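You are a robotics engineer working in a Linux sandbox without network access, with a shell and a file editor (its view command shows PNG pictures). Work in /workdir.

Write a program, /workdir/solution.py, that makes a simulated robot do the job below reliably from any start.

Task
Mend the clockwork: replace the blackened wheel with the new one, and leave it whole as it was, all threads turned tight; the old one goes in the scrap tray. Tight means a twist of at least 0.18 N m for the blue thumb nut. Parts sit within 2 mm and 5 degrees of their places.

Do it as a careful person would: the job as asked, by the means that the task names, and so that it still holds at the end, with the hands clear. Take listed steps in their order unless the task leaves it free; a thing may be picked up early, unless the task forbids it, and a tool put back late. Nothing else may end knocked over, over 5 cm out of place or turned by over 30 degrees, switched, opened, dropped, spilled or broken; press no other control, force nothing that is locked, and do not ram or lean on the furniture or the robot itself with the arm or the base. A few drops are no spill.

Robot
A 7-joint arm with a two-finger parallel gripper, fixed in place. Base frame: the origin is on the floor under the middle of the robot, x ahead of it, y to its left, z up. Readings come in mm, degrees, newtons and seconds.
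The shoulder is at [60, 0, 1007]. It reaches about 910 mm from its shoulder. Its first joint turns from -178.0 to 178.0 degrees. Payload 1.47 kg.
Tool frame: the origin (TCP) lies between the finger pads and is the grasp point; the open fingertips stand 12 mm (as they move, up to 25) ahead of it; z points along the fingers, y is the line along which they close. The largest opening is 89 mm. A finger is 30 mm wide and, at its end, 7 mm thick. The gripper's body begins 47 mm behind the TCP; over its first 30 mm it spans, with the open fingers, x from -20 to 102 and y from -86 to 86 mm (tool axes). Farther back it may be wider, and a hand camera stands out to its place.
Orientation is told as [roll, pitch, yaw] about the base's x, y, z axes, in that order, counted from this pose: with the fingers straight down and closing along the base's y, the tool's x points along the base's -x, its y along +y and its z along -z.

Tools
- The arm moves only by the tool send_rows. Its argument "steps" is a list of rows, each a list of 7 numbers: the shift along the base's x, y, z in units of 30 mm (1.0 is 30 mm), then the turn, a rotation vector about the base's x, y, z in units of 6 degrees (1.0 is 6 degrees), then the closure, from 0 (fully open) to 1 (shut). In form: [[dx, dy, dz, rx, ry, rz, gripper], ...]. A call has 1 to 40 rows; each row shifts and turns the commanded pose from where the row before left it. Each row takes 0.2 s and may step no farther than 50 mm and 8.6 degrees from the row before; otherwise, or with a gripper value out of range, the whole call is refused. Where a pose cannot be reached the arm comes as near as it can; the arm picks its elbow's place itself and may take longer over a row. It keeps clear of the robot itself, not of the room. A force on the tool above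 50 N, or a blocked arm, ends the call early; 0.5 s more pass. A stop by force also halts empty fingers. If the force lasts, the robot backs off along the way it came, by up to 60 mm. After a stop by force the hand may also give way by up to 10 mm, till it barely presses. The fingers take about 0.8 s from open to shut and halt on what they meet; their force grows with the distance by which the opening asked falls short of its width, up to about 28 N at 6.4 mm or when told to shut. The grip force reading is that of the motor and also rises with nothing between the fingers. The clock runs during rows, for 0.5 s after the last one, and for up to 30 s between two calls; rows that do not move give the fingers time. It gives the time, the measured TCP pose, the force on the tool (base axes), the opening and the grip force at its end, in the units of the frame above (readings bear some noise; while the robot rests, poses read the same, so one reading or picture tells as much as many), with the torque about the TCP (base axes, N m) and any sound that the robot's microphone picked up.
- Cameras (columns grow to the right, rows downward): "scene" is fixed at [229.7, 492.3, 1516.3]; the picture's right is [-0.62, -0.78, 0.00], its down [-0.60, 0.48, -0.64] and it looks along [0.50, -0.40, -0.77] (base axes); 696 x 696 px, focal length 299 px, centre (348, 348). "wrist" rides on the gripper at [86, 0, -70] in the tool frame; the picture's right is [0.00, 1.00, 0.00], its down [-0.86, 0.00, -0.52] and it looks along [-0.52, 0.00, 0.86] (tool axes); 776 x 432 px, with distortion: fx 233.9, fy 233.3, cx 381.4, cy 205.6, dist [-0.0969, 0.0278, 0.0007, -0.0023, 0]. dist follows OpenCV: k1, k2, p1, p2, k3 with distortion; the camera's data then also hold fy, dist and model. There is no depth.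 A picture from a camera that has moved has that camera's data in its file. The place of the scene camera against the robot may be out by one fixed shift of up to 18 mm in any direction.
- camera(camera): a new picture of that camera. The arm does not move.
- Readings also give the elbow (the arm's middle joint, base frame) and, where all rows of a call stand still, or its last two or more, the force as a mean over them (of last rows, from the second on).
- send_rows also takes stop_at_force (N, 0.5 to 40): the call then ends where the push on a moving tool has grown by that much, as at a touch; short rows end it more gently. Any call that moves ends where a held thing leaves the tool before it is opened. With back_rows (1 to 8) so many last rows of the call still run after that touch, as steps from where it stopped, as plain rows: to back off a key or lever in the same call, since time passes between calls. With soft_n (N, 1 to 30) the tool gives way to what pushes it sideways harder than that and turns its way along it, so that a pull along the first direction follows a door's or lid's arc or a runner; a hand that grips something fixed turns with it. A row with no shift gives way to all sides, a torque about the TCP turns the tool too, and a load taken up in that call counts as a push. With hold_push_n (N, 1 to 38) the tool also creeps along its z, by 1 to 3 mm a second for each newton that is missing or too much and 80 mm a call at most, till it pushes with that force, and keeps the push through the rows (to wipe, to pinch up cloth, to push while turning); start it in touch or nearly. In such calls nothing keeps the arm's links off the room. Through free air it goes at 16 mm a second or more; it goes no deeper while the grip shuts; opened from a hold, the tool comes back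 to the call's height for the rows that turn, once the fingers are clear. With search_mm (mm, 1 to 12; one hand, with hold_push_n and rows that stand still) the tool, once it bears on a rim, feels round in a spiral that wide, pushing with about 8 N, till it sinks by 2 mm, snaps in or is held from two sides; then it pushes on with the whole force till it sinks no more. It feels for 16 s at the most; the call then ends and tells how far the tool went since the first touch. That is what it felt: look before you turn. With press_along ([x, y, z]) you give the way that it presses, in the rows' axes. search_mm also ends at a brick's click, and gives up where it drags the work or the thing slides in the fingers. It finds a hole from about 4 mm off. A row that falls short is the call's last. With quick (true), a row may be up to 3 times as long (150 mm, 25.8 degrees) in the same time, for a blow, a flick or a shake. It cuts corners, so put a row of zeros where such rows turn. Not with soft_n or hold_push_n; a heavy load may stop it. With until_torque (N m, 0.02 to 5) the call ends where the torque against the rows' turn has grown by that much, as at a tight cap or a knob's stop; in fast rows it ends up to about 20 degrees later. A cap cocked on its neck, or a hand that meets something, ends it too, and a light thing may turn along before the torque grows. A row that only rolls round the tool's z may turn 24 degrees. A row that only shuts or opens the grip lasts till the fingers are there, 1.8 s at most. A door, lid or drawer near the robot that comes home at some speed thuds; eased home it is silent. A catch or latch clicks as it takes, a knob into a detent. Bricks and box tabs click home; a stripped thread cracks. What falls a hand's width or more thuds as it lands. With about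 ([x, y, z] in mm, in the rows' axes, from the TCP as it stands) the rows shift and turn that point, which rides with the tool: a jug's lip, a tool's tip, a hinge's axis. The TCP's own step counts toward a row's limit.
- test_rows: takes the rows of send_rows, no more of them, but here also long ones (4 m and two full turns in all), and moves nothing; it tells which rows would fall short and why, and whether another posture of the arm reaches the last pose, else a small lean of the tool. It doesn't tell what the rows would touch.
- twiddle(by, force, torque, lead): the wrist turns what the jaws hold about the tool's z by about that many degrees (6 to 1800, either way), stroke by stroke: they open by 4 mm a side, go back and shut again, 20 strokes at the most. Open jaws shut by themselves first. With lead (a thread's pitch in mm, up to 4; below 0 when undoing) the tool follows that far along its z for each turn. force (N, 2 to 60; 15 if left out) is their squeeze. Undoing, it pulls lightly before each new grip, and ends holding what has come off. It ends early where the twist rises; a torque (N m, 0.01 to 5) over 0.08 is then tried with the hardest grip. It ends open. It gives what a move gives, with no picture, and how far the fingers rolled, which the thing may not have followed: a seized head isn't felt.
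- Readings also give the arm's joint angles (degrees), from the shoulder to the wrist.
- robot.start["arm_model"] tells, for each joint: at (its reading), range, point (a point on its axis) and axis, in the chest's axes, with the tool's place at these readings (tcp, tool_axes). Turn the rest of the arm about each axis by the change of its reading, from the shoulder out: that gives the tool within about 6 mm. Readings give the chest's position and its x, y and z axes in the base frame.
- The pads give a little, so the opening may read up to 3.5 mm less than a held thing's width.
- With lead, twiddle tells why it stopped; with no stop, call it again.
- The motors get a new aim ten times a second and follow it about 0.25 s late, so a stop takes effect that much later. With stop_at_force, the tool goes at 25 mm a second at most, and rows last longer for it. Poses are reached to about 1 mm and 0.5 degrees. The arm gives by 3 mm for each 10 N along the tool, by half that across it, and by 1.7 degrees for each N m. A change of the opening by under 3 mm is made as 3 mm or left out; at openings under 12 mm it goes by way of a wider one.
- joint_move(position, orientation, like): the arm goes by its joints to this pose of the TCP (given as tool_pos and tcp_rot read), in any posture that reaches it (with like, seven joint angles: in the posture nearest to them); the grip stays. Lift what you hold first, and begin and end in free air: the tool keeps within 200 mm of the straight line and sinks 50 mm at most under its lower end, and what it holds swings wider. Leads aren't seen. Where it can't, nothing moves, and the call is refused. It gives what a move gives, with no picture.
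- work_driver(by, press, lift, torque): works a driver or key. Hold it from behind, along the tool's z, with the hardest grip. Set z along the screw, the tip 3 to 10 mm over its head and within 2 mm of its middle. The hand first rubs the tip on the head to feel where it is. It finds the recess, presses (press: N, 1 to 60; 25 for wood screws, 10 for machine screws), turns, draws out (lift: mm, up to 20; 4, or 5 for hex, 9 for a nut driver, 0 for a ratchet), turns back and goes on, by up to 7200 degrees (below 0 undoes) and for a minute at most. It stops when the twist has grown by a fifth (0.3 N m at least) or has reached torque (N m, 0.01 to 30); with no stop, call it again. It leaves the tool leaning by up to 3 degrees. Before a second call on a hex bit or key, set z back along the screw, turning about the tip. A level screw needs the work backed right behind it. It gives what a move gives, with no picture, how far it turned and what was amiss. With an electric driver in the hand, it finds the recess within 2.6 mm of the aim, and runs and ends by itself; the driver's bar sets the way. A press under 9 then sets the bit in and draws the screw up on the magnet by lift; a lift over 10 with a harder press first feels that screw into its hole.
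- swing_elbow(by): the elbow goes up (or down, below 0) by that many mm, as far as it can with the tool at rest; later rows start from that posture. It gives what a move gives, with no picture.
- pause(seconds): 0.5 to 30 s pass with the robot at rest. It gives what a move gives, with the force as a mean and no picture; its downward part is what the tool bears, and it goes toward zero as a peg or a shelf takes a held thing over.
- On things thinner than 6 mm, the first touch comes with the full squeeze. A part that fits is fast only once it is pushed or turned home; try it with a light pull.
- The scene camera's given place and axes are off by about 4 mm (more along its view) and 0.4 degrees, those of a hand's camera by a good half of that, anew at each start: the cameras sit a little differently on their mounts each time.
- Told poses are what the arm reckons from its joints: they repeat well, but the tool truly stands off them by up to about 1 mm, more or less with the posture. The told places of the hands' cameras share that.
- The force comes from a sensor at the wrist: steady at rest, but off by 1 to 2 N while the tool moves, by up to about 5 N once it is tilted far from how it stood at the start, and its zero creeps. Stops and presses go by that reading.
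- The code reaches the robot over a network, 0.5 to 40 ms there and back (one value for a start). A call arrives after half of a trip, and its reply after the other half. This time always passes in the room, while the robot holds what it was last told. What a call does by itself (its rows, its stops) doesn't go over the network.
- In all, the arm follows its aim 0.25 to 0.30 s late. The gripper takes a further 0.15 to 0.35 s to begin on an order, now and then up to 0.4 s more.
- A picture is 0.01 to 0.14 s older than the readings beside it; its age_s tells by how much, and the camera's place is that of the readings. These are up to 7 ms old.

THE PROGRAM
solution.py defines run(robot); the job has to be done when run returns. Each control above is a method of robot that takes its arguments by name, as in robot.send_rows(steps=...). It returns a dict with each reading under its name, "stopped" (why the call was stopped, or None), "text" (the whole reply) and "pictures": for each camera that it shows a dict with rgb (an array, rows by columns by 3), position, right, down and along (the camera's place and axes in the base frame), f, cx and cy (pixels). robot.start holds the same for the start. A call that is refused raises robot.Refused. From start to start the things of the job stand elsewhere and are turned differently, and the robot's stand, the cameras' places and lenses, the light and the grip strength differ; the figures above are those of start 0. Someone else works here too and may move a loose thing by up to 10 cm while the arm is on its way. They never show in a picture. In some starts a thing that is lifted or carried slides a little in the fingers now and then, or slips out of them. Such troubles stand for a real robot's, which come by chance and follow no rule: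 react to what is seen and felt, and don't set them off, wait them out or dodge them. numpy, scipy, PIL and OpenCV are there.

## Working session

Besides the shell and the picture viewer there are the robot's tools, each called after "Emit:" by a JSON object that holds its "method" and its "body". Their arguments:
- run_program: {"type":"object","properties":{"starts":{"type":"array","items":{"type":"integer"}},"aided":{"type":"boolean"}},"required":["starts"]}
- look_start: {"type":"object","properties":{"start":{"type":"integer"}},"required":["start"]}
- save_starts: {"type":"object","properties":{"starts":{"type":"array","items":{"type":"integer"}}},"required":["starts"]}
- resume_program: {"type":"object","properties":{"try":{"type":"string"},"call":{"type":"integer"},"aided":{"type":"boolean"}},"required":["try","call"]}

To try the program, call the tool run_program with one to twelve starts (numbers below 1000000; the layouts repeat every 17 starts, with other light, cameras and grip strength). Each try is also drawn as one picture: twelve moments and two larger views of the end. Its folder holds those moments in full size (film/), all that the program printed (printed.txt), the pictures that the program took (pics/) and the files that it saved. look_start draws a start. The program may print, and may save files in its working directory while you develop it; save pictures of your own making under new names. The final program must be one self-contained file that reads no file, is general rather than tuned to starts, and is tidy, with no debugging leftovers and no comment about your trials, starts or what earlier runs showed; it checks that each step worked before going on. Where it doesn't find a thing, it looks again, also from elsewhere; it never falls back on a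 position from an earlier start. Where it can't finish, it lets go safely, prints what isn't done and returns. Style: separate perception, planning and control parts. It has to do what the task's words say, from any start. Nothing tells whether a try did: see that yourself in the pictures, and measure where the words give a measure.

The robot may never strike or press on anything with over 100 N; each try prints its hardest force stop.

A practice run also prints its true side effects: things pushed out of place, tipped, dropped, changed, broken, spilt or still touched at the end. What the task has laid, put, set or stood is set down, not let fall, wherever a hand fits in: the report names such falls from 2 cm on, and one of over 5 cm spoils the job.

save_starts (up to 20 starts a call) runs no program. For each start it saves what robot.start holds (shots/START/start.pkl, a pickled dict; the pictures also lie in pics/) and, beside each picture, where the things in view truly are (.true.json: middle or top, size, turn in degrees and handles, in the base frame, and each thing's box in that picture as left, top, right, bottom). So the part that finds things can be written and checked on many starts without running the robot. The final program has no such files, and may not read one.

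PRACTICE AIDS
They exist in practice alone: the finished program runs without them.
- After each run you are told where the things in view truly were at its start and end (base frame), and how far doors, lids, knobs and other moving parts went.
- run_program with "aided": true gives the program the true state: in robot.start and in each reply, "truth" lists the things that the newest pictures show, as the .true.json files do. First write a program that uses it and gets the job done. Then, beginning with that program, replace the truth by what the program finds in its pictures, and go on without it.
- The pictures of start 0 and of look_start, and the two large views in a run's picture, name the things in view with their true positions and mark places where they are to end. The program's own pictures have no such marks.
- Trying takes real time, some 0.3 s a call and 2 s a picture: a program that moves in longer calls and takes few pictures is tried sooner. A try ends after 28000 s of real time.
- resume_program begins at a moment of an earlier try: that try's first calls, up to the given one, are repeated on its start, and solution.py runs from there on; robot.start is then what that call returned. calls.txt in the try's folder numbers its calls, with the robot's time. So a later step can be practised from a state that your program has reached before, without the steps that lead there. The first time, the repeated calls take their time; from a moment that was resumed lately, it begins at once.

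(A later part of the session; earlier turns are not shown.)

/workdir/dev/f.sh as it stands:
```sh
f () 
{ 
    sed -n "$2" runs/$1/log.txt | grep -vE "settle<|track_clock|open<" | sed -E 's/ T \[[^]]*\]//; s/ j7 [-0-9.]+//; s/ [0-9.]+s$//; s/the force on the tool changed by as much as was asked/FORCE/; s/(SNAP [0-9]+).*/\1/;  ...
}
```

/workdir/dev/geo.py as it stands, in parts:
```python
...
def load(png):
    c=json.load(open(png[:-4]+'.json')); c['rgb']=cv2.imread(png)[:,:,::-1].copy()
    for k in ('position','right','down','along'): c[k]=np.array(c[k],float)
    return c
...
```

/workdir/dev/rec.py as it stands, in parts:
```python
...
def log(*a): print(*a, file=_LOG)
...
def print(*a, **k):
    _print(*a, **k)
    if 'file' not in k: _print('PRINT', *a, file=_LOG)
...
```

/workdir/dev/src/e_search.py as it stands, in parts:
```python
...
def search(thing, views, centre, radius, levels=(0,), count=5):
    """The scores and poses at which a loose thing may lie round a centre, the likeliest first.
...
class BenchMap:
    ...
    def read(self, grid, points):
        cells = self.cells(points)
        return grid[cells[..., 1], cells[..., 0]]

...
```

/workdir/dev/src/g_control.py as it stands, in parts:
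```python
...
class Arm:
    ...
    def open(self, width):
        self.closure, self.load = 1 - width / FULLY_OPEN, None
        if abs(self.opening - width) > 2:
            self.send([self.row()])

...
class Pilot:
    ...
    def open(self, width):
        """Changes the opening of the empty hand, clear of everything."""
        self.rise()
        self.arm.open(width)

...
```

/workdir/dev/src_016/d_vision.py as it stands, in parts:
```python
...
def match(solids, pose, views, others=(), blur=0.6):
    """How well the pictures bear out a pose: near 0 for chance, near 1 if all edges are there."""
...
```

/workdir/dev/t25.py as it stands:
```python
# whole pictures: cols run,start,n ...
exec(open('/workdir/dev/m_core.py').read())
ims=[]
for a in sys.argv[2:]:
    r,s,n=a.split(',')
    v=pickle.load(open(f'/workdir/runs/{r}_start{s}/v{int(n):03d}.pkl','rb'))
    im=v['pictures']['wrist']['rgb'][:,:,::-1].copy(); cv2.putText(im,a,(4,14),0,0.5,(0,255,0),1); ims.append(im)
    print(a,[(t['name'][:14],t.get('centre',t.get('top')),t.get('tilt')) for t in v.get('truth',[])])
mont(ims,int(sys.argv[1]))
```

```bash
cd /workdir; . dev/f.sh; sed -n '/^#383 SNAP 44/,/^#404/p' runs/018_start147/log.txt | sed -E 's/ T \[[^]]*\]//; s/ j7 [-0-9.]+//'| cut -c1-200; python dev/t25.py 2 018,147,39 018,147,47 018,148,48 018,148,49 | cut -c1-900
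```

```text
#383 SNAP 44 look<check<pick_up
    confirm ['silver wheel'] (0.42, [614.3 106.  808.3] y21.4 t145.9)  ERR [ 1.   0.7 -0.1] tilt 146 0.1s
#384 feel<grip<pick_up t 631.0 [605.8, 92.6, 810.4] [-0.2, -27.7, 59.2] F [0.6, 0.7, -0.3] op 52.8 0.0  
#385 settle<grip<pick_up t 631.7 [606.0, 92.8, 810.2] [-0.1, -28.2, 59.0] F [1.6, 0.4, 0.2] op 52.8 0.5  
#386 settle<grip<pick_up t 632.5 [606.0, 92.7, 810.2] [-0.2, -28.2, 59.2] F [0.1, 1.4, 1.9] op 52.4 0.0  
#387 settle<grip<pick_up t 633.2 [606.2, 92.8, 810.3] [0.3, -27.8, 58.7] F [0.4, 2.4, 2.3] op 52.4 0.0  
#388 settle<grip<pick_up t 633.9 [606.6, 93.1, 810.1] [0.0, -27.9, 58.6] F [-0.7, 2.4, 3.2] op 52.4 0.0  
#389 settle<grip<pick_up t 634.6 [606.7, 93.0, 809.7] [-0.3, -27.9, 59.0] F [0.7, 2.9, 2.7] op 52.4 0.1  
#390 shut<grip<pick_up t 636.5 [607.6, 91.3, 810.0] [-0.4, -28.3, 58.8] F [1.76, 1.49, 2.84] op 41.0 27.8  
#391 test_rows can_reach<first_in_reach<set_down every row is in reach
#392 feel<rise<travel t 642.8 [606.2, 90.9, 898.2] [0.3, -27.9, 58.5] F [0.0, -0.6, -1.1] op 41.0 28.0  
#393 test_rows can_reach<travel<approach every row is in reach
#394 move<travel<approach t 650.4 [595.7, 133.2, 901.8] [-0.1, 55.7, -60.4] F [0.2, -0.6, -0.8] op 41.0 28.1  
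#395 feel<approach<set_down t 653.7 [595.4, 131.8, 835.5] [-0.3, 56.0, -60.4] F [0.3, -0.6, -1.0] op 41.0 27.8  
#396 SNAP 45 look<set_down<park
    in_hand ['silver wheel'] (0.36, [596.5 132.5 819.3] y-154.8 t61.9)  HELD [-13.4   1.3   9.1] y-95.7 t62.1 slant 117.9 ERR [ 0.8 -0.1 -1.6] tilt 62 0.5s
#397 feel<set_down<park t 656.3 [595.4, 131.7, 816.9] [0.2, 56.1, -59.6] F [-1.0, 0.4, 0.8] op 41.0 28.1 row 5: the force on the tool changed by as much as was asked 
#398 open<set_down<park t 657.8 [595.3, 131.6, 816.8] [0.2, 56.1, -59.7] F [0.2, 0.09, -0.6] op 57.4 0.2  
#399 feel<set_down<park t 660.4 [595.3, 130.8, 862.9] [0.2, 56.1, -59.6] F [0.1, -0.4, -0.4] op 57.4 0.0  
#400 feel<rise<open t 662.3 [595.6, 130.5, 894.7] [0.2, 56.0, -59.6] F [-0.1, -0.6, -0.4] op 57.4 0.0  
#401 open<open<views_from t 663.6 [595.2, 130.8, 894.3] [0.2, 56.1, -59.6] F [0.24, -0.47, -0.6] op 88.9 0.1  
#402 test_rows can_reach<travel<views_from every row is in reach
#403 move<travel<views_from t 665.8 [556.1, 34.7, 904.9] [-0.1, 0.4, -55.0] F [-0.2, -0.9, -0.2] op 88.9 0.0  
#404 SNAP 46 look<views_from<look_near
018,147,39 [('clockwork plat', [667.0, -21.0, 817.0], 0), ('new wheel', [626.0, -37.0, 821.0], 0), ('copper third w', [657.0, -48.0, 821.0], 0), ('silver escape ', [609.0, 98.0, 796.0], 146), ('brass bridge', [716.0, 74.0, 784.0], 0), ('blue thumb nut', [569.0, 74.0, 786.0], 0), ('blue thumb nut', [614.0, 293.0, 786.0], 0), ('blackened whee', [446.0, 197.0, 799.0], 0), ('clock scrap', [445.0, 198.0, 784.0], None), ('small motor', [739.0, 159.0, 798.0], 0), ('capacitor', [718.0, 223.0, 795.0], 0), ('relay', [668.0, 258.0, 790.0], 0), ('wheel stand', [506.0, 96.0, 791.0], 0), ('suspect relay', [654.0, 329.0, 790.0], 0), ('scrap tray', [445.0, 198.0, 791.0], 0), ('parts meter te', [759.0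, 313.0, 810.0], None)]
018,147,47 [('clockwork plat', [667.0, -21.0, 817.0], 0), ('new wheel', [626.0, -37.0, 821.0], 0), ('copper third w', [657.0, -48.0, 821.0], 0), ('silver escape ', [604.0, 112.0, 795.0], 54), ('brass bridge', [716.0, 74.0, 784.0], 0), ('blue thumb nut', [569.0, 74.0, 786.0], 0), ('blue thumb nut', [614.0, 293.0, 786.0], 0), ('blackened whee', [446.0, 197.0, 799.0], 0), ('clock scrap', [445.0, 198.0, 784.0], None), ('wheel stand', [506.0, 96.0, 791.0], 0), ('relay', [668.0, 258.0, 790.0], 0), ('scrap tray', [445.0, 198.0, 791.0], 0), ('capacitor', [718.0, 223.0, 795.0], 0), ('small motor', [739.0, 159.0, 798.0], 0), ('suspect relay', [654.0, 329.0, 790.0], 0), ('parts meter te', [759.0, 313.0, 810.0], None)]
018,148,48 [('clockwork plat', [703.0, 166.0, 817.0], 0), ('new wheel', [660.0, 161.0, 821.0], 1), ('copper third w', [685.0, 142.0, 821.0], 2), ('silver escape ', [711.0, 122.0, 821.0], 0), ('brass bridge', [683.0, 171.0, 822.0], 15), ('blue thumb nut', [557.0, 348.0, 786.0], 0), ('blue thumb nut', [509.0, 389.0, 786.0], 0), ('blackened whee', [445.0, 339.0, 799.0], 0), ('clock scrap', [445.0, 339.0, 784.0], None), ('wheel stand', [506.0, 237.0, 791.0], 0), ('small motor', [739.0, 301.0, 798.0], 0), ('double-a batte', [834.0, 240.0, 787.0], 90), ('double-a batte', [870.0, 205.0, 787.0], 90), ('double-a batte', [905.0, 170.0, 787.0], 90), ('capacitor', [718.0, 364.0, 795.0], 0), ('clockwork leaf', [970.0, -163.0, 913.0], 0)]
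018,148,49 [('clockwork plat', [703.0, 166.0, 817.0], 0), ('new wheel', [660.0, 161.0, 821.0], 1), ('copper third w', [685.0, 142.0, 821.0], 2), ('silver escape ', [711.0, 122.0, 821.0], 0), ('brass bridge', [683.0, 171.0, 822.0], 15), ('blue thumb nut', [557.0, 348.0, 786.0], 0), ('blue thumb nut', [509.0, 389.0, 786.0], 0), ('blackened whee', [445.0, 339.0, 799.0], 0), ('clock scrap', [445.0, 339.0, 784.0], None), ('small motor', [739.0, 301.0, 798.0], 0), ('double-a batte', [834.0, 240.0, 787.0], 90), ('wheel stand', [506.0, 237.0, 791.0], 0), ('double-a batte', [870.0, 205.0, 787.0], 90), ('capacitor', [718.0, 364.0, 795.0], 0), ('double-a batte', [905.0, 170.0, 787.0], 90), ('relay', [668.0, 400.0, 790.0], 0)]
```

View /workdir/dev/m0.png

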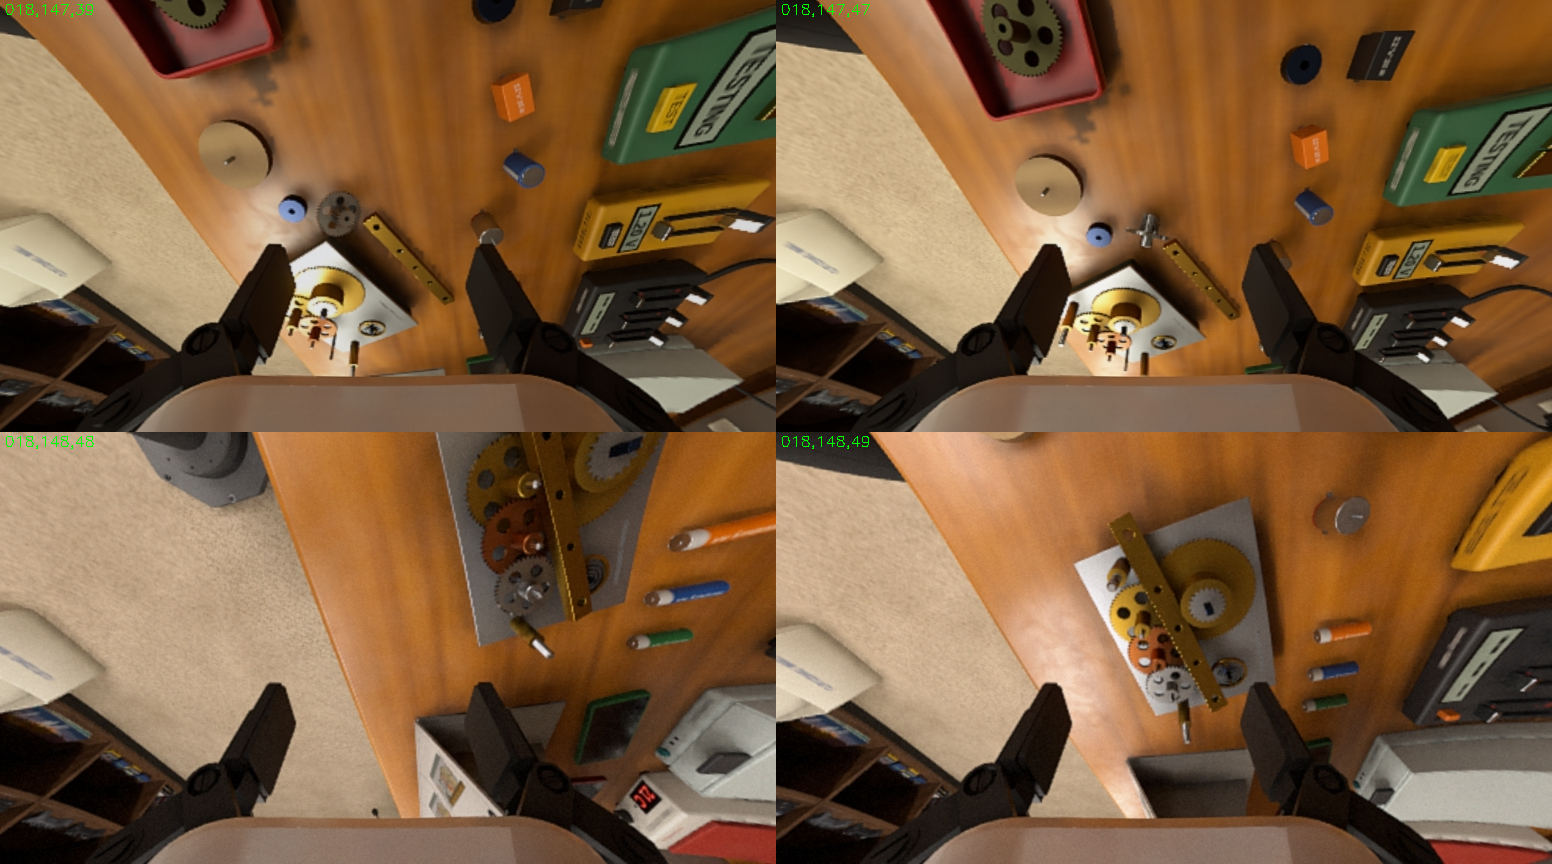

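```bash
cd /workdir
cat > dev/t26.py <<'E'
import glob,re,pickle,sys
for f in sorted(glob.glob('/workdir/runs/01[5-9]_start*/log.txt')+glob.glob('/workdir/runs/02*_start*/log.txt')):
    if len(sys.argv)>1 and not any(a in f for a in sys.argv[1:]): continue
    L=open(f).read().split('\n'); step=''
    for i,l in enumerate(L):
        if l.startswith('STEP'): step=l[5:]
        if 'slipped out' in l and l.startswith('PRINT'):
            p=L[i-1]; m=re.match(r'#\d+ (\S+) t (\S+) (\[[^]]*\])',p)
            name=l.split('the ')[1].split(' slipped')[0]; key={'first':'thumb nut','second':'thumb nut','new':'new wheel'}.get(name.split()[0],name.split()[0])
            lay=''
            for k in range(i,min(i+30,len(L))):
                s=re.search(r'SNAP (\d+)',L[k])
                if s:
                    v=pickle.load(open(f.replace('log.txt','v%03d.pkl'%int(s[1])),'rb')); T=v.get('truth',[])
                    c=[t for t in T if key in t['name'] and 'centre' in t]; pl=[t for t in T if 'plate' in t['name']]
                    if c:
                        at=eval(m[3]); t=min(c,key=lambda t:(t['centre'][0]-at[0])**2+(t['centre'][1]-at[1])**2)
                        lay='%s tilt %s d %.0f'%(t['centre'],t['tilt'],((t['centre'][0]-at[0])**2+(t['centre'][1]-at[1])**2)**.5); break
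            nxt=next((x for x in L[i:] if x.startswith('STEP') or 'Stopped' in x),'')
            nset=0
            for x in L[i+1:]:
                if x.startswith('STEP'): break
                nset+= 'Setback' in x
            print(f.split('/')[-2], step[:22].ljust(22), m[1][:18].ljust(18), m[3], '->',lay, 'FAIL' if 'Stopped' in nxt else 'ok', nset)
E
python dev/t26.py
```

```text
015_start111 park bridge            feel<fetch<park    [673.7, -50.3, 888.2] -> [673.0, -51.0, 841.0] tilt 0 d 1 ok 0
015_start111 install first thumb nu feel<rise<travel   [732.2, -132.3, 887.6] -> [775.0, -148.0, 786.0] tilt 180 d 46 FAIL 7
015_start3 scrap blackened wheel  move<travel<visit  [433.8, 157.9, 912.1] -> [455.0, 95.0, 795.0] tilt 0 d 66 ok 0
015_start3 install first thumb nu feel<rise<travel   [706.1, 25.3, 836.9] -> [707.0, 21.0, 786.0] tilt 0 d 4 FAIL 7
017_start110 park silver wheel      feel<fetch<park    [654.7, 97.9, 883.6] -> [655.0, 98.0, 821.0] tilt 0 d 0 ok 0
017_start110 park copper wheel      feel<fetch<park    [629.1, 117.4, 892.4] -> [630.0, 119.0, 821.0] tilt 0 d 2 ok 0
017_start114 _overturn new wheel    move<travel<approa [608.9, 223.8, 901.8] -> [873.0, -110.0, 15.0] tilt 0 d 426 ok 0
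017_start124 park copper wheel      feel<approach<set_ [692.1, -11.5, 911.5] -> [346.0, -1507.0, 15.0] tilt 137 d 1535 FAIL 5
018_start141 park silver wheel      feel<rise<travel   [724.3, 69.8, 917.7] -> [724.0, 71.0, 821.0] tilt 0 d 1 ok 0
018_start141 park copper wheel      feel<fetch<park    [709.2, 99.4, 882.5] -> [709.0, 100.0, 821.0] tilt 0 d 1 ok 0
018_start142 install bridge         feel<rise<travel   [669.0, 308.1, 894.3] ->  FAIL 7
018_start145 install copper wheel   feel<rise<travel   [620.9, 99.7, 858.4] -> [623.0, 99.0, 795.0] tilt 0 d 2 ok 0
018_start147 install silver wheel   move<travel<approa [631.5, 131.3, 916.8] -> [609.0, 98.0, 796.0] tilt 146 d 40 FAIL 1
018_start148 install bridge         move<travel<approa [683.5, 143.2, 896.4] -> [683.0, 171.0, 822.0] tilt 15 d 28 FAIL 0
018_start151 park first thumb nut   feel<fetch<park    [619.7, 74.4, 888.3] -> [620.0, 73.0, 857.0] tilt 0 d 1 ok 0
018_start151 install copper wheel   feel<rise<travel   [623.1, 200.5, 868.5] -> [617.0, 192.0, 796.0] tilt 31 d 10 ok 0
018_start152 park second thumb nut  move<travel<approa [580.7, 331.4, 898.6] -> [594.0, 314.0, 786.0] tilt 0 d 22 ok 0
018_start152 install copper wheel   feel<rise<travel   [652.1, 347.0, 845.2] -> [651.0, 346.0, 795.0] tilt 0 d 1 ok 0
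```

```bash
cd /workdir; ls runs/018_start152/pics | head -5; ls runs/018_start152/pics | wc -l; sed -n 513,525p runs/018_start152/calls.txt | cut -c1-250; python - <<'E'
import pickle
for n in (56,57,58,59):
    v=pickle.load(open(f'/workdir/runs/018_start152/v{n:03d}.pkl','rb'))
    print(n,[(t['name'][:14],t.get('centre'),t.get('tilt')) for t in v['truth'] if 'nut' in t['name'] or 'plate' in t['name'] or 'bridge' in t['name']])
E
grep -n "STEP install first" -A45 runs/018_start152/log.txt | grep -iE "thud|click|crack|sound" | head
```

```text
000_scene.json
000_scene.png
000_wrist.json
000_wrist.png
003_wrist.json
216
513 788.8 s send_rows
514 789.6 s send_rows
515 791.6 s send_rows
516 792.8 s send_rows
517 793.5 s send_rows
518 794.7 s send_rows
519 795.4 s send_rows
520 797.6 s send_rows
521 799.1 s send_rows
522 801.1 s send_rows
523 802.4 s send_rows
524 803.8 s send_rows
525 805.3 s pause
56 [('clockwork plat', [675.0, 175.0, 817.0], 0), ('brass bridge', [666.0, 145.0, 841.0], 0), ('blue thumb nut', [597.0, 164.0, 874.0], 0), ('blue thumb nut', [579.0, 332.0, 786.0], 0)]
57 [('clockwork plat', [675.0, 174.0, 817.0], 0), ('brass bridge', [666.0, 145.0, 841.0], 0), ('blue thumb nut', [165.0, 543.0, 6.0], 180), ('blue thumb nut', [579.0, 332.0, 786.0], 0)]
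58 [('clockwork plat', [675.0, 174.0, 817.0], 0), ('brass bridge', [666.0, 145.0, 841.0], 0), ('blue thumb nut', [165.0, 543.0, 6.0], 180), ('blue thumb nut', [579.0, 332.0, 786.0], 0)]
59 [('clockwork plat', [675.0, 174.0, 817.0], 0), ('brass bridge', [666.0, 145.0, 841.0], 0), ('blue thumb nut', [165.0, 543.0, 6.0], 180), ('blue thumb nut', [579.0, 332.0, 786.0], 0)]
```

```bash
cd /workdir; cat > dev/t27.py <<'E'
import glob,re
for f in sorted(glob.glob('/workdir/runs/01[5-9]_start*/log.txt')+glob.glob('/workdir/runs/02*_start*/log.txt')):
    L=open(f).read().split('\n')
    for i,l in enumerate(L):
        if re.search(r"in_hand \['(first|second)",l) and 'check_clock<insert' in L[i-2]:
            h=float(re.search(r'HELD \[\s*\S+\s+\S+\s+([-0-9.]+)',l)[1]); err=re.search(r'ERR (\[[^]]*\])',l); cz=re.search(r'\[[^]]* ([0-9.]+) *\] y',L[i-1])[1]
            out=[]
            for x in L[i+1:i+22]:
                m=re.match(r'#\d+ (\w+)\S* t \S+ (\[[^]]*\]) \[[^]]*\] F (\[[^]]*\])',x)
                if m and ('force on the tool' in x or m[1] in('feel_for_hole',) or (m[1]=='open' and not any('open' in o for o in out)) or (m[1]=='roll' and 'screw_down<install' in x and not any('roll' in o for o in out))):
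                    out.append('%s %.1f F%s'%(m[1][:8],eval(m[2])[2]-h,[round(a) for a in eval(m[3])]))
            print(f.split('/')[-2],'clz',cz,'h',h,err and err[1],' | '.join(out))
E
python dev/t27.py
```

```text
015_start0 clz 779.8 h 26.9 [ 0.6 -0.2  0.7] feel 851.2 F[0, 0, 1] | open 851.1 F[0, 0, 0] | roll 850.8 F[0, -1, 3]
015_start0 clz 780.1 h 26.1 [ 0.4 -0.8 -0.4] feel 850.8 F[0, 0, 1] | open 850.8 F[0, 0, 0] | roll 851.6 F[2, 2, 2]
015_start106 clz 780.7 h 26.4 [-0.2 -0.4  0. ] feel 854.9 F[0, 0, 0] | feel_for 850.4 F[0, -1, 7] | open 850.3 F[0, 0, 0] | roll 849.9 F[2, 1, 0]
015_start106 clz 780.2 h 29.4 [ 0.1 -1.1 -0.9] feel 850.1 F[0, 0, 0] | open 850.0 F[0, 0, 0] | roll 847.4 F[5, 2, 0]
015_start109 clz 780. h 27.4 [-1.7  1.   0.4] feel 850.9 F[0, 0, 1] | open 850.8 F[0, 0, 1] | roll 850.4 F[3, -1, 2]
015_start109 clz 780. h 27.0 [ 0.3  0.8 -0.1] feel 851.0 F[1, 0, 1] | open 851.0 F[1, 0, 1] | roll 850.5 F[0, 0, 4]
015_start111 clz 780.5 h 27.1 [-2.1  2.  -0.5] feel 854.9 F[0, 0, 1] | feel_for 844.7 F[-1, -1, 7] | open 844.7 F[0, 0, 1] | roll 844.9 F[-2, -2, 2]
015_start118 clz 780.3 h 27.2 [-0.1 -0.1 -0.3] feel 850.9 F[0, 0, 0] | open 850.9 F[0, 0, 0] | roll 850.5 F[3, 1, 1]
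015_start118 clz 780.4 h 26.9 [ 0.  -0.5  0. ] feel 850.6 F[0, 0, 0] | open 850.6 F[0, 0, 0] | roll 850.9 F[5, 3, 0]
015_start3 clz 780.5 h 30.5 [ 1.3 -0.7 -0.6] feel 779.5 F[0, -1, 1] | open 779.5 F[0, 0, 0]
015_start3 clz 780.5 h 29.3 [ 0.8 -0.3 -0.5] feel 779.6 F[-1, 0, 1] | open 779.6 F[0, 0, 1]
015_start3 clz 780.6 h 29.8 [ 2.2 -1.2 -0.3] feel 779.9 F[0, 0, 0] | open 779.9 F[0, 0, 0]
015_start3 clz 780.6 h 30.1 [ 1.7 -0.8  0.2] feel 779.6 F[0, 0, 0] | open 779.6 F[0, 0, 0]
015_start3 clz 780.3 h 30.0 [ 2.5 -0.6 -0.4] feel 779.4 F[0, 0, 0] | open 779.4 F[0, 0, 0]
015_start3 clz 780.5 h 29.8 [ 1.  -0.9  0.5] feel 779.6 F[0, 0, 0] | open 779.5 F[0, 0, 0]
015_start3 clz 780.4 h 29.5 [ 1.9 -1.4  0.1] feel 779.6 F[0, 0, 1] | open 779.6 F[0, 0, 0]
017_start116 clz 780. h 26.7 [-1.2  0.1 -0.2] feel 850.8 F[0, 0, -1] | open 850.8 F[0, 0, -1] | roll 850.5 F[2, 2, 1]
017_start116 clz 780.4 h 26.6 [-0.5  0.4 -0.2] feel 850.9 F[0, 0, -1] | open 850.9 F[0, -1, -1] | roll 850.7 F[4, -1, -1]
017_start129 clz 780.7 h 27.2 [-0.2 -0.1 -0.5] feel 851.0 F[0, 0, 1] | open 851.5 F[0, 0, 0] | roll 850.9 F[5, 2, 0]
017_start129 clz 779.9 h 26.1 [ 0.3 -0.6  0.3] feel 851.0 F[0, 0, 0] | open 851.0 F[0, 0, 0] | roll 850.3 F[4, 1, 1]
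018_start137 clz 780.6 h 26.3 [-0.9  1.3 -0.1] feel 851.0 F[-1, 0, 0] | open 851.0 F[-1, 0, 0] | roll 850.6 F[2, 1, 0]
018_start137 clz 780.2 h 27.1 [-1.2  0.2 -0. ] feel 851.1 F[-1, 0, 0] | open 851.1 F[-1, 0, 0] | roll 850.2 F[3, 1, 1]
018_start138 clz 780.4 h 26.9 [-1.  -0.4 -0.4] feel 851.0 F[0, 1, 1] | open 851.1 F[0, 0, 0] | roll 850.7 F[4, 4, 0]
018_start138 clz 779.9 h 27.3 [-1.  -0.2 -0.3] feel 850.8 F[0, 1, 1] | open 851.1 F[0, 1, 0] | roll 850.6 F[4, 3, 0]
018_start139 clz 780.4 h 26.5 [-0.6  1.4  0.3] feel 852.9 F[-1, 0, 0] | open 852.9 F[-1, 0, 1] | roll 851.6 F[-2, -3, 3]
018_start139 clz 780. h 27.2 [0.2 1.8 1.9] feel 854.9 F[-2, 0, 0] | feel_for 852.6 F[-2, -1, 8] | open 852.6 F[-1, 0, 1] | roll 850.9 F[-6, -3, 4]
018_start141 clz 780. h 27.9 [-0.1  0.  -0.6] feel 850.8 F[1, -1, 0] | open 850.7 F[1, -1, 0] | roll 850.2 F[3, 3, 2]
018_start141 clz 780.2 h 28.6 [ 0.5 -0.6 -0. ] feel 854.7 F[0, -1, 0] | feel_for 848.2 F[-1, -1, 6] | open 848.1 F[0, -1, 0]
018_start144 clz 780.7 h 27.1 [-0.9  1.3 -0.2] feel 853.4 F[-1, 0, 0] | open 853.5 F[0, 0, 0] | roll 851.8 F[-2, -3, 3]
018_start144 clz 780. h 26.8 [ 0.2  1.2 -0.1] feel 850.9 F[0, 0, 0] | open 850.9 F[0, 0, 0] | roll 850.4 F[-6, -3, 3]
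018_start145 clz 780.3 h 26.5 [-1.7  1.1 -0.5] feel 851.0 F[0, 0, 0] | open 851.0 F[0, 0, 0] | roll 850.6 F[5, -1, 0]
018_start145 clz 780.3 h 26.8 [-1.4  0.6  0.5] feel 851.0 F[0, 0, 0] | open 851.0 F[-1, 0, 0] | roll 850.5 F[5, 0, 0]
018_start149 clz 781. h 27.0 [-0.2  1.7 -0.8] feel 850.9 F[0, 0, 0] | open 851.0 F[0, 0, 0] | roll 850.6 F[2, -2, -1]
018_start149 clz 779.5 h 27.1 [1.1 1.6 0.1] feel 851.0 F[-1, 0, 0] | open 851.0 F[0, 0, -1] | roll 850.8 F[-4, -4, 2]
018_start151 clz 780.3 h 26.7 [ 1.   2.7 -0.9] feel 782.7 F[0, 1, 0] | open 782.7 F[0, 1, -1]
018_start151 clz 780.4 h 27.0 [ 0.4  2.  -1. ] feel 782.6 F[-1, 1, 0] | open 782.5 F[-1, 1, -1]
018_start151 clz 780.3 h 26.8 [0.3 2.7 0.3] feel 851.1 F[0, 1, 0] | open 851.1 F[0, 1, 0] | roll 850.4 F[-2, -2, 1]
018_start151 clz 779.9 h 27.0 [ 0.2  2.3 -0.2] feel 851.0 F[0, 1, 0] | open 851.0 F[0, 1, 0] | roll 851.4 F[0, -2, 2]
018_start152 clz 781.1 h 27.2 [0.7 0.2 0.1] feel 852.6 F[2, 2, 0] | open 853.7 F[1, 0, 0] | roll 852.4 F[-2, -4, 3]
```

```bash
cd /workdir; python - <<'E'
import glob,re
for f in sorted(glob.glob('/workdir/runs/01[5-9]_start*/log.txt')):
    L=open(f).read().split('\n'); n=0; out=[]; prev=None; tot=0
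    for l in L:
        if l.startswith('STEP'): n=0; tot=0
        m=re.match(r'#\d+ (\S+) t \S+ (\[[^]]*\]) (\[[^]]*\])',l)
        if not m: continue
        yaw=eval(m[3])[2]
        if m[1].startswith('roll<screw_down'):
            n+=1; tot+=(prev-yaw)%360
            if 'row' in l.split('j7')[1]: out.append('%d:%.0f'%(n,tot))
        prev=yaw
    if out: print(f.split('/')[-2],out)
E
grep -n "turned in the fingers" -B4 runs/018_start151/log.txt | cut -c1-200 | grep -E "in_hand|PRINT"; grep -n "did not go right home" -B32 runs/018_start151/log.txt | grep -E "in_hand|PRINT|on_its|FORCE|force on|feel_for|went|search" | cut -c1-210
```

```text
015_start0 ['15:2159', '15:2164']
015_start106 ['15:2163', '15:2164']
015_start109 ['15:2164', '15:2158']
015_start111 ['113:16249']
015_start118 ['15:2161', '14:1963', '16:2149']
017_start116 ['15:2157', '15:2160']
017_start129 ['15:2162', '15:2163']
018_start137 ['15:2164', '7:952', '16:2144']
018_start138 ['15:2153', '15:2160']
018_start139 ['15:2159', '15:2159']
018_start141 ['15:2163']
018_start144 ['16:2173', '15:2160']
018_start145 ['15:2159', '15:2162']
018_start149 ['15:2154', '15:2158']
018_start151 ['13:1840', '16:2135', '16:2172']
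599-    in_hand ['first thumb nut'] (0.29, [625.2  76.3 867.5] y-24.6 t29.8)  HELD [-2.9  2.2 26.7] y-162.8 t150.0 slant 30.0 ERR [ 1.   2.7 -0.9] tilt 0 0.2s
600:PRINT Setback: the first thumb nut has turned in the fingers.
631-    in_hand ['first thumb nut'] (0.31, [624.6  76.6 866.4] y-24.1 t29.9)  HELD [-4.   2.2 27. ] y-162.8 t150.0 slant 30.0 ERR [ 0.4  2.  -1. ] tilt 1 0.2s
632:PRINT Setback: the first thumb nut has turned in the fingers.
505-    in_hand ['silver wheel'] (0.29, [720.   43.3 856.3] y124.7 t0.3)  HELD [-0.2  1.2 48.5] y37.2 t180.0 slant 0.0 ERR [-0.   1.3 -0.7] tilt 2 0.4s
512-#447 feel<insert<install t 705.5 [718.8, 40.0, 854.4] [0.1, 0.2, -18.4] F [0.3, 1.2, 0.2] T [-0.15, 0.04, 0.05] op 11.2 27.6 j7 -147.2 row 30: the force on the tool changed by as much as was asked 
517-    on_its_pin ['silver wheel'] (0.19, [719.7  41.9 806.2] y-15.7 t0.0)  ERR [0.7 2.9 0.2] tilt 0 0.2s
530-    on_its_pin ['silver wheel'] (0.28, [719.6  42.8 806.5] y-20.0 t0.0)  ERR [0.6 3.8 0.5] tilt 0 0.8s
531-    search ['silver wheel'] ((0.41, [721.1  39.4 803.6] y53.6 t3.7), (0.29, [720.2  38.4 839.1] y126.0 t178.2), (0.21, [752.7  86.9 779.2] y50.1 t7.6), (0.24, [764.7  79.  787.1] y-142.6 t49.2), (0.20, [756
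532:PRINT Setback: the silver wheel did not go right home.
```

```bash
cd /workdir; grep -E "calibrate|track_clock" runs/018_start151/log.txt | cut -c1-80 | awk '{printf "%s | ", $0; if (NR%2==0) print ""}' | sed 's/    track_clock \[\] //g'; python - <<'E'
import pickle
for n in (4,20,40,55,60):
    v=pickle.load(open(f'/workdir/runs/018_start151/v{n:03d}.pkl','rb'))
    print(n,v['mount'].round(2),[(t['name'][:8],t.get('centre'),t.get('yaw')) for t in v['truth'] if any(k in t['name'] for k in('nut','plate','bridge','silver','copper'))])
E
```

```text
    calibrate [] (0.76, [689.4  51.  780. ] y-18.3 t0.0)  0.6s | (0.63, [688.5  51.4 779.9] y-18.0 t0.0)  0.1s | 
(0.72, [690.7  50.8 779.6] y-18.2 t0.0)  0.3s | (0.61, [689.2  52.2 780.1] y-18.0 t0.0)  0.1s | 
(0.73, [689.2  51.4 779.9] y-18.4 t0.0)  0.1s | (0.67, [688.1  52.2 779.8] y-18.3 t0.0)  0.1s | 
(0.69, [689.2  51.6 780. ] y-18.3 t0.0)  0.1s | (0.65, [688.8  51.8 780.8] y-18.3 t0.0)  0.1s | 
(0.64, [689.   52.2 780.2] y-18.3 t0.0)  0.1s | (0.63, [689.2  51.6 780.4] y-18.4 t0.0)  0.1s | 
(0.63, [688.7  51.8 779.8] y-18.4 t0.0)  0.1s | (0.66, [690.6  50.6 779.7] y-18.3 t0.0)  0.3s | 
(0.69, [689.   51.6 780. ] y-18.3 t0.0)  0.1s | (0.66, [689.1  52.1 780.3] y-18.3 t0.0)  0.1s | 
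(0.79, [689.2  51.6 780. ] y-18.3 t0.0)  0.1s | (0.68, [689.3  51.9 780. ] y-18.2 t0.0)  0.1s | 
(0.66, [689.2  52.9 779.6] y-18.1 t0.0)  0.3s | (0.82, [689.8  50.9 779.6] y-18.2 t0.0)  0.3s | 
(0.68, [689.1  51.9 780.3] y-18.2 t0.0)  0.1s | (0.69, [688.8  51.9 780. ] y-18.3 t0.0)  0.1s | 
(0.64, [688.9  52.2 780.3] y-18.1 t0.0)  0.1s | (0.65, [688.8  52.  780.4] y-18.0 t0.0)  0.1s | 
(0.66, [688.9  52.2 780.3] y-18.1 t0.0)  0.1s | (0.78, [689.3  51.7 779.9] y-18.1 t0.0)  0.1s | 
(0.72, [689.   51.4 779.9] y-18.3 t0.0)  0.1s | (0.72, [689.5  50.6 778.9] y-18.2 t0.0)  0.1s | 
4 [0. 0. 0. 0. 0. 0.] [('clockwor', [698.0, 78.0, 817.0], -18.0), ('copper t', [688.0, 50.0, 821.0], -18.0), ('silver e', [719.0, 39.0, 821.0], -18.0), ('brass br', [688.0, 50.0, 841.0], -18.0), ('blue thu', [620.0, 72.0, 851.0], -18.0), ('blue thu', [757.0, 27.0, 851.0], -18.0)]
20 [ 2.36  0.97  1.17 -0.04  0.22 -0.1 ] [('clockwor', [698.0, 78.0, 817.0], -18.0), ('copper t', [688.0, 50.0, 821.0], -18.0), ('silver e', [719.0, 40.0, 821.0], -18.0), ('brass br', [701.0, 251.0, 812.0], -70.0), ('blue thu', [643.0, 346.0, 786.0], 130.0), ('blue thu', [586.0, 155.0, 786.0], -60.0)]
40 [ 2.36  0.97  1.17 -0.04  0.22 -0.1 ] [('clockwor', [698.0, 78.0, 817.0], -18.0), ('copper t', [617.0, 192.0, 796.0], -42.0), ('silver e', [580.0, 332.0, 795.0], -30.0), ('brass br', [700.0, 250.0, 784.0], -70.0), ('blue thu', [643.0, 346.0, 786.0], 130.0), ('blue thu', [586.0, 155.0, 786.0], -60.0)]
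55 [ 2.36  0.97  1.17 -0.04  0.22 -0.1 ] [('clockwor', [698.0, 78.0, 817.0], -18.0), ('copper t', [688.0, 50.0, 821.0], 72.0), ('silver e', [719.0, 39.0, 821.0], -18.0), ('brass br', [700.0, 250.0, 784.0], -70.0), ('blue thu', [643.0, 346.0, 786.0], 130.0), ('blue thu', [586.0, 155.0, 786.0], -60.0)]
60 [ 2.36  0.97  1.17 -0.04  0.22 -0.1 ] [('clockwor', [698.0, 78.0, 817.0], -18.0), ('copper t', [688.0, 50.0, 821.0], 72.0), ('silver e', [719.0, 39.0, 821.0], -18.0), ('brass br', [689.0, 51.0, 841.0], -18.0), ('blue thu', [621.0, 74.0, 874.0], 135.0), ('blue thu', [586.0, 155.0, 786.0], -60.0)]
```

```bash
cd /workdir; python - <<'E'
import glob,re
for f in sorted(glob.glob('/workdir/runs/01[4-9]_start*/log.txt')):
    L=open(f).read().split('\n')
    for i,l in enumerate(L):
        m=re.search(r"in_hand \['(\w+).*?\(([-0-9.]+), .*? t([0-9.]+)\).* slant (\S+) ERR (\[[^]]*\]) tilt (\d+)",l)
        if m:
            t,tt=float(m[3]),int(m[6]); e=[float(x) for x in m[5][1:-1].split()]
            if abs(t-tt)>5 or (tt>4 and tt<45) or abs(e[2])>2.4: print(f.split('/')[-2],m[1],m[2],'est',t,'true',tt,'slant',m[4],m[5])
E
```

```text
014_start0 copper 0.39 est 0.2 true 0 slant -0.3 [-2.9  1.3  3.6]
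014_start0 copper 0.25 est 0.7 true 0 slant -1.4 [-3.   1.5  2.5]
014_start0 copper 0.40 est 0.3 true 1 slant -1.6 [-2.4  1.   2.6]
014_start0 copper 0.37 est 0.6 true 1 slant -1.5 [-2.9  1.8  3.3]
014_start0 copper 0.23 est 0.5 true 0 slant -1.3 [-3.9  2.3  3.6]
014_start0 copper 0.25 est 0.3 true 0 slant -1.7 [-3.1  2.2  3.3]
014_start0 copper 0.35 est 1.1 true 1 slant -2.8 [-2.5  1.7  2.8]
014_start0 copper 0.38 est 0.2 true 2 slant -3.3 [-5.   2.6  4.5]
014_start0 copper 0.20 est 0.7 true 0 slant -2.5 [-4.7  3.1  4.1]
014_start0 copper 0.24 est 0.5 true 1 slant -2.4 [-3.4  2.6  3.2]
014_start0 copper 0.32 est 1.0 true 1 slant -3.3 [-3.3  2.4  4.4]
014_start0 copper 0.39 est 0.5 true 1 slant -3.5 [-3.4  1.9  3.2]
014_start0 copper 0.41 est 0.7 true 0 slant -3.7 [-2.5  1.9  2.6]
014_start0 copper 0.36 est 0.9 true 0 slant -4.1 [-3.2  1.7  3. ]
014_start0 copper 0.36 est 1.0 true 0 slant -4.6 [-3.2  2.3  3.3]
014_start0 copper 0.34 est 1.3 true 1 slant -5.6 [-3.8  2.7  3.6]
014_start0 copper 0.20 est 1.2 true 0 slant -4.9 [-4.   2.6  3.1]
014_start0 copper 0.18 est 0.8 true 1 slant -4.2 [-4.1  2.3  3.1]
014_start0 copper 0.37 est 1.0 true 1 slant -6.5 [-3.7  3.4  3.8]
014_start0 copper 0.37 est 1.2 true 2 slant -7.6 [-4.4  2.2  3.5]
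014_start0 copper 0.28 est 1.2 true 4 slant -6.8 [-4.8  4.   4.2]
014_start0 copper 0.43 est 0.3 true 3 slant -6.7 [-5.4  2.1  2.8]
014_start0 copper 0.36 est 0.7 true 3 slant -6.3 [-5.4  2.2  4. ]
014_start0 copper 0.42 est 0.6 true 2 slant -6.4 [-5.2  1.1  3.4]
014_start0 copper 0.35 est 1.2 true 3 slant -5.9 [-6.3  1.4  4.2]
014_start0 copper 0.41 est 0.8 true 2 slant -6.2 [-5.7 -2.6  3.7]
014_start0 copper 0.34 est 1.2 true 2 slant -5.2 [-5.4 -2.6  4.2]
014_start0 copper 0.38 est 0.9 true 1 slant -5.8 [-4.4  1.5  2.7]
014_start0 copper 0.35 est 1.1 true 2 slant -4.8 [-5.4  1.7  4. ]
014_start0 copper 0.40 est 1.6 true 1 slant -6.3 [-4.6  2.9  3.4]
014_start0 copper 0.32 est 1.3 true 2 slant -6.0 [-5.4  3.8  4.5]
014_start2 copper 0.20 est 0.2 true 1 slant -0.5 [-4.2  3.1  2.9]
014_start2 copper 0.23 est 0.9 true 0 slant 0.0 [-4.8  3.1  3.7]
014_start2 copper 0.49 est 1.5 true 1 slant -1.5 [-3.3  2.4  2.8]
014_start2 copper 0.23 est 1.1 true 0 slant -0.6 [-4.   3.5  3.1]
014_start2 copper 0.18 est 1.7 true 0 slant -0.7 [-4.5  3.8  3. ]
014_start2 copper 0.47 est 2.0 true 2 slant -2.0 [-2.8  2.2  2.7]
014_start2 copper 0.19 est 0.7 true 0 slant -1.4 [-4.2  4.2  3.4]
014_start2 copper 0.14 est 0.8 true 1 slant -1.8 [-4.2  4.1  3.3]
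014_start2 copper 0.16 est 0.6 true 0 slant -2.7 [-4.   3.5  2.8]
014_start2 copper 0.15 est 0.9 true 1 slant -3.3 [-4.3  2.6  2.7]
014_start2 copper 0.45 est 0.8 true 0 slant -4.4 [-2.7  3.   2.6]
014_start2 copper 0.40 est 0.4 true 1 slant -4.9 [-3.3  2.   2.5]
014_start2 copper 0.18 est 0.9 true 0 slant -4.4 [-4.7  3.4  2.9]
014_start2 copper 0.41 est 0.5 true 0 slant -5.9 [-3.2  2.4  2.6]
014_start2 copper 0.18 est 0.4 true 0 slant -4.6 [-4.8  3.6  2.5]
014_start2 copper 0.15 est 0.4 true 0 slant -5.4 [-4.6  3.7  2.6]
014_start2 copper 0.40 est 1.0 true 1 slant -6.5 [-4.4  4.4  2.9]
014_start2 copper 0.42 est 1.1 true 1 slant -7.0 [-4.3  5.4  4. ]
014_start2 copper 0.35 est 0.8 true 2 slant -7.6 [-4.9 -1.5  3. ]
014_start2 copper 0.35 est 1.7 true 3 slant -6.2 [-4.3 -1.   2.8]
014_start3 silver 0.39 est 0.9 true 0 slant 1.0 [-1.1  1.4  3.2]
014_start3 copper 0.46 est 0.7 true 5 slant -4.5 [-5.5  0.4  3.8]
014_start3 copper 0.21 est 1.6 true 0 slant -3.4 [-5.6  0.5  4.6]
014_start3 copper 0.20 est 1.8 true 0 slant -4.3 [-3.3  0.1  4.3]
014_start3 copper 0.40 est 2.4 true 2 slant -5.8 [-3.2  3.   5.2]
014_start3 copper 0.33 est 0.4 true 0 slant -6.1 [-4.3  3.8  4.8]
014_start3 copper 0.32 est 1.4 true 0 slant -7.4 [-2.4  4.5  4.6]
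014_start3 copper 0.33 est 1.0 true 3 slant -9.2 [0.4 2.3 3.2]
014_start3 copper 0.33 est 1.1 true 3 slant -9.7 [0.  2.5 3.2]
014_start3 copper 0.38 est 1.0 true 3 slant -9.4 [-2.9  1.5  2.7]
014_start3 copper 0.33 est 1.1 true 3 slant -10.4 [-4.1  2.   3.6]
014_start3 copper 0.38 est 1.5 true 2 slant -12.1 [-2.5  2.2  3.6]
014_start3 copper 0.29 est 0.8 true 0 slant -12.2 [-2.7  1.5  2.6]
014_start3 copper 0.40 est 0.9 true 0 slant -11.5 [-4.5 -3.   2.9]
014_start3 copper 0.36 est 0.7 true 1 slant -11.0 [-4.9 -3.4  3.4]
014_start3 copper 0.39 est 1.5 true 2 slant -12.1 [-4.8 -1.9  2.7]
014_start3 copper 0.34 est 0.7 true 0 slant -11.5 [-6.2 -2.3  3.7]
014_start3 copper 0.43 est 1.4 true 1 slant -12.9 [-5.5  1.8  3.4]
014_start3 copper 0.37 est 0.8 true 1 slant -12.2 [-5.9  1.9  4.2]
014_start3 copper 0.45 est 0.6 true 0 slant -12.7 [-5.8 -2.8  4.3]
014_start3 copper 0.36 est 0.5 true 0 slant -12.0 [-5.4 -2.7  4.2]
014_start3 copper 0.37 est 1.6 true 1 slant -13.5 [-2.8  5.   4.3]
014_start3 copper 0.30 est 0.7 true 1 slant -13.1 [-3.   5.5  4.9]
014_start3 copper 0.33 est 1.4 true 0 slant -14.1 [-3.6  4.8  4.6]
014_start3 copper 0.35 est 1.7 true 2 slant -12.9 [-3.3  3.9  3.7]
014_start9 copper 0.38 est 1.7 true 1 slant -11.5 [-3.5  2.9  3.9]
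014_start9 copper 0.35 est 0.7 true 1 slant -11.7 [-4.8  2.4  4. ]
014_start9 copper 0.41 est 0.3 true 1 slant 0.1 [-3.7  0.9  4.1]
014_start9 copper 0.43 est 1.3 true 2 slant -1.1 [-3.   0.5  3.4]
014_start9 copper 0.36 est 2.2 true 7 slant -3.1 [-1.5 -0.3  2.6]
014_start9 copper 0.40 est 1.1 true 1 slant -2.2 [-4.   1.1  3.2]
014_start9 copper 0.32 est 1.5 true 0 slant -3.5 [-1.8  3.4  4.4]
014_start9 copper 0.44 est 0.4 true 0 slant 0.3 [-3.6  0.9  3.3]
014_start9 copper 0.44 est 0.1 true 0 slant -0.1 [-4.   0.4  3.5]
014_start9 copper 0.14 est 0.5 true 0 slant -0.4 [-4.1  1.2  3.5]
014_start9 copper 0.13 est 1.4 true 0 slant 0.0 [-4.2  0.9  4. ]
014_start9 copper 0.39 est 1.3 true 2 slant -1.2 [-3.7  1.2  3.3]
014_start9 copper 0.30 est 1.6 true 0 slant -2.8 [-1.9  3.6  3.8]
014_start9 copper 0.37 est 1.1 true 3 slant -1.0 [-2.9  1.4  3.4]
014_start9 copper 0.14 est 0.2 true 1 slant -0.6 [-2.9  0.5  3.1]
014_start9 copper 0.11 est 0.7 true 0 slant -0.8 [-4.5  0.9  3.9]
014_start9 copper 0.43 est 0.7 true 0 slant -0.7 [-3.   0.3  3.1]
014_start9 copper 0.42 est 0.5 true 2 slant -0.6 [-3.1  0.7  3.2]
014_start9 copper 0.11 est 0.1 true 0 slant -0.5 [-3.5  0.7  3.3]
014_start9 copper 0.16 est 1.3 true 0 slant -0.0 [-4.   0.8  3.8]
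014_start9 copper 0.25 est 2.3 true 1 slant -2.6 [-2.3  2.6  3.6]
014_start9 copper 0.26 est 0.5 true 1 slant -2.8 [-2.8  4.6  5.2]
015_start0 blackened 0.50 est 0.2 true 0 slant -0.0 [ 1.1  0.1 -3.7]
015_start109 silver 0.27 est 0.1 true 1 slant -0.0 [ 0.9  2.6 -2.8]
015_start109 silver 0.24 est 0.5 true 1 slant -0.0 [ 0.7  2.2 -2.8]
015_start111 first 0.38 est 0.2 true 180 slant -12.0 [ 2.3 -1.9 -3.1]
015_start111 first 0.31 est 0.2 true 180 slant 0.0 [-2.1  2.  -0.5]
015_start111 first 0.23 est 0.4 true 179 slant -0.0 [-1.5  1.5  0.4]
015_start3 copper 0.28 est 0.2 true 1 slant 0.0 [ 1.   0.6 -3.4]
015_start3 copper 0.27 est 0.2 true 1 slant -0.0 [ 1.5  0.5 -3.6]
016_start102 first 0.38 est 170.9 true 170 slant 65.3 [ 0.4 -0.   3.6]
016_start114 first 0.34 est 172.6 true 6 slant -35.5 [-0.4 -0.4  1.2]
016_start116 blackened 0.44 est 0.3 true 0 slant -0.0 [ 0.  -0.  -4.3]
017_start102 copper 0.34 est 0.3 true 0 slant -3.1 [ 0.4 -0.8 -2.5]
017_start102 silver 0.15 est 62.4 true 63 slant 118.3 [ 1.4 -0.2  5.9]
017_start102 silver 0.13 est 62.2 true 62 slant 118.3 [0.8 0.3 6.4]
017_start102 silver 0.15 est 62.0 true 62 slant 118.3 [0.6 0.5 6.1]
017_start102 silver 0.15 est 62.6 true 62 slant 118.3 [ 0.7 -0.2  6.5]
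017_start102 silver 0.14 est 62.1 true 62 slant 118.3 [ 0.  -3.4  5.5]
017_start102 silver 0.17 est 62.4 true 62 slant 118.3 [-0.6 -3.4  4.7]
017_start102 silver 0.19 est 62.2 true 62 slant 118.3 [-0.4 -1.1  6.2]
017_start102 silver 0.12 est 62.3 true 62 slant 118.3 [-0.3  1.4  6.5]
017_start102 silver 0.11 est 62.7 true 62 slant 118.3 [ 0.1 -0.3  6.1]
017_start102 silver 0.06 est 62.2 true 61 slant 118.3 [2.4 0.1 5.1]
017_start102 silver 0.20 est 62.4 true 61 slant 118.3 [-0.6 -1.8  5.8]
017_start102 silver 0.10 est 62.3 true 60 slant 118.3 [-0.  -0.4  6.4]
017_start102 silver 0.20 est 82.5 true 60 slant 138.3 [-1.9 -0.9  7. ]
017_start102 silver 0.17 est 82.7 true 60 slant 138.3 [-2.  -6.6  6.1]
017_start102 silver 0.23 est 82.3 true 60 slant 138.3 [-0.5 -2.3  6. ]
017_start102 silver 0.33 est 0.5 true 2 slant 35.1 [ 0.8 -1.3 -3.5]
017_start102 first 0.32 est 6.3 true 6 slant -34.0 [-0.2 -0.7  0.2]
017_start110 first 0.46 est 173.6 true 173 slant 62.3 [-0.7 -0.8  3.2]
017_start110 first 0.46 est 173.6 true 173 slant 62.3 [-0.5 -1.3  3.5]
017_start114 first 0.25 est 172.9 true 7 slant -34.9 [-1.6 -1.5  0. ]
017_start116 blackened 0.42 est 0.1 true 0 slant -0.0 [ 0.3 -1.3 -4.8]
017_start116 first 0.42 est 173.7 true 174 slant 62.1 [-0.8 -0.9  3.8]
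017_start116 first 0.48 est 5.2 true 6 slant 61.2 [-1.3  0.3 -0.5]
017_start129 first 0.42 est 174.8 true 174 slant 61.3 [ 0.4 -0.3 -2.6]
017_start129 first 0.26 est 6.2 true 6 slant -33.9 [ 1.3 -1.4 -1.2]
018_start149 bridge 0.27 est 0.2 true 0 slant 0.1 [ 0.3  1.8 -3.4]
018_start149 copper 0.40 est 10.0 true 0 slant -10.0 [-1.2  2.7 -1.7]
018_start151 copper 0.42 est 9.9 true 1 slant -10.0 [-0.4  2.7 -1. ]
018_start151 first 0.29 est 29.8 true 0 slant 30.0 [ 1.   2.7 -0.9]
018_start151 first 0.35 est 0.1 true 30 slant 30.0 [ 0.8  1.2 -5. ]
018_start151 first 0.31 est 29.9 true 1 slant 30.0 [ 0.4  2.  -1. ]
018_start151 first 0.37 est 0.2 true 30 slant 30.0 [ 1.   1.3 -4.6]
018_start152 new 0.36 est 0.2 true 8 slant 0.2 [ 1.4 -0.7 -2.4]
018_start152 new 0.27 est 0.3 true 6 slant 0.2 [ 1.2 -1.  -2.2]
```

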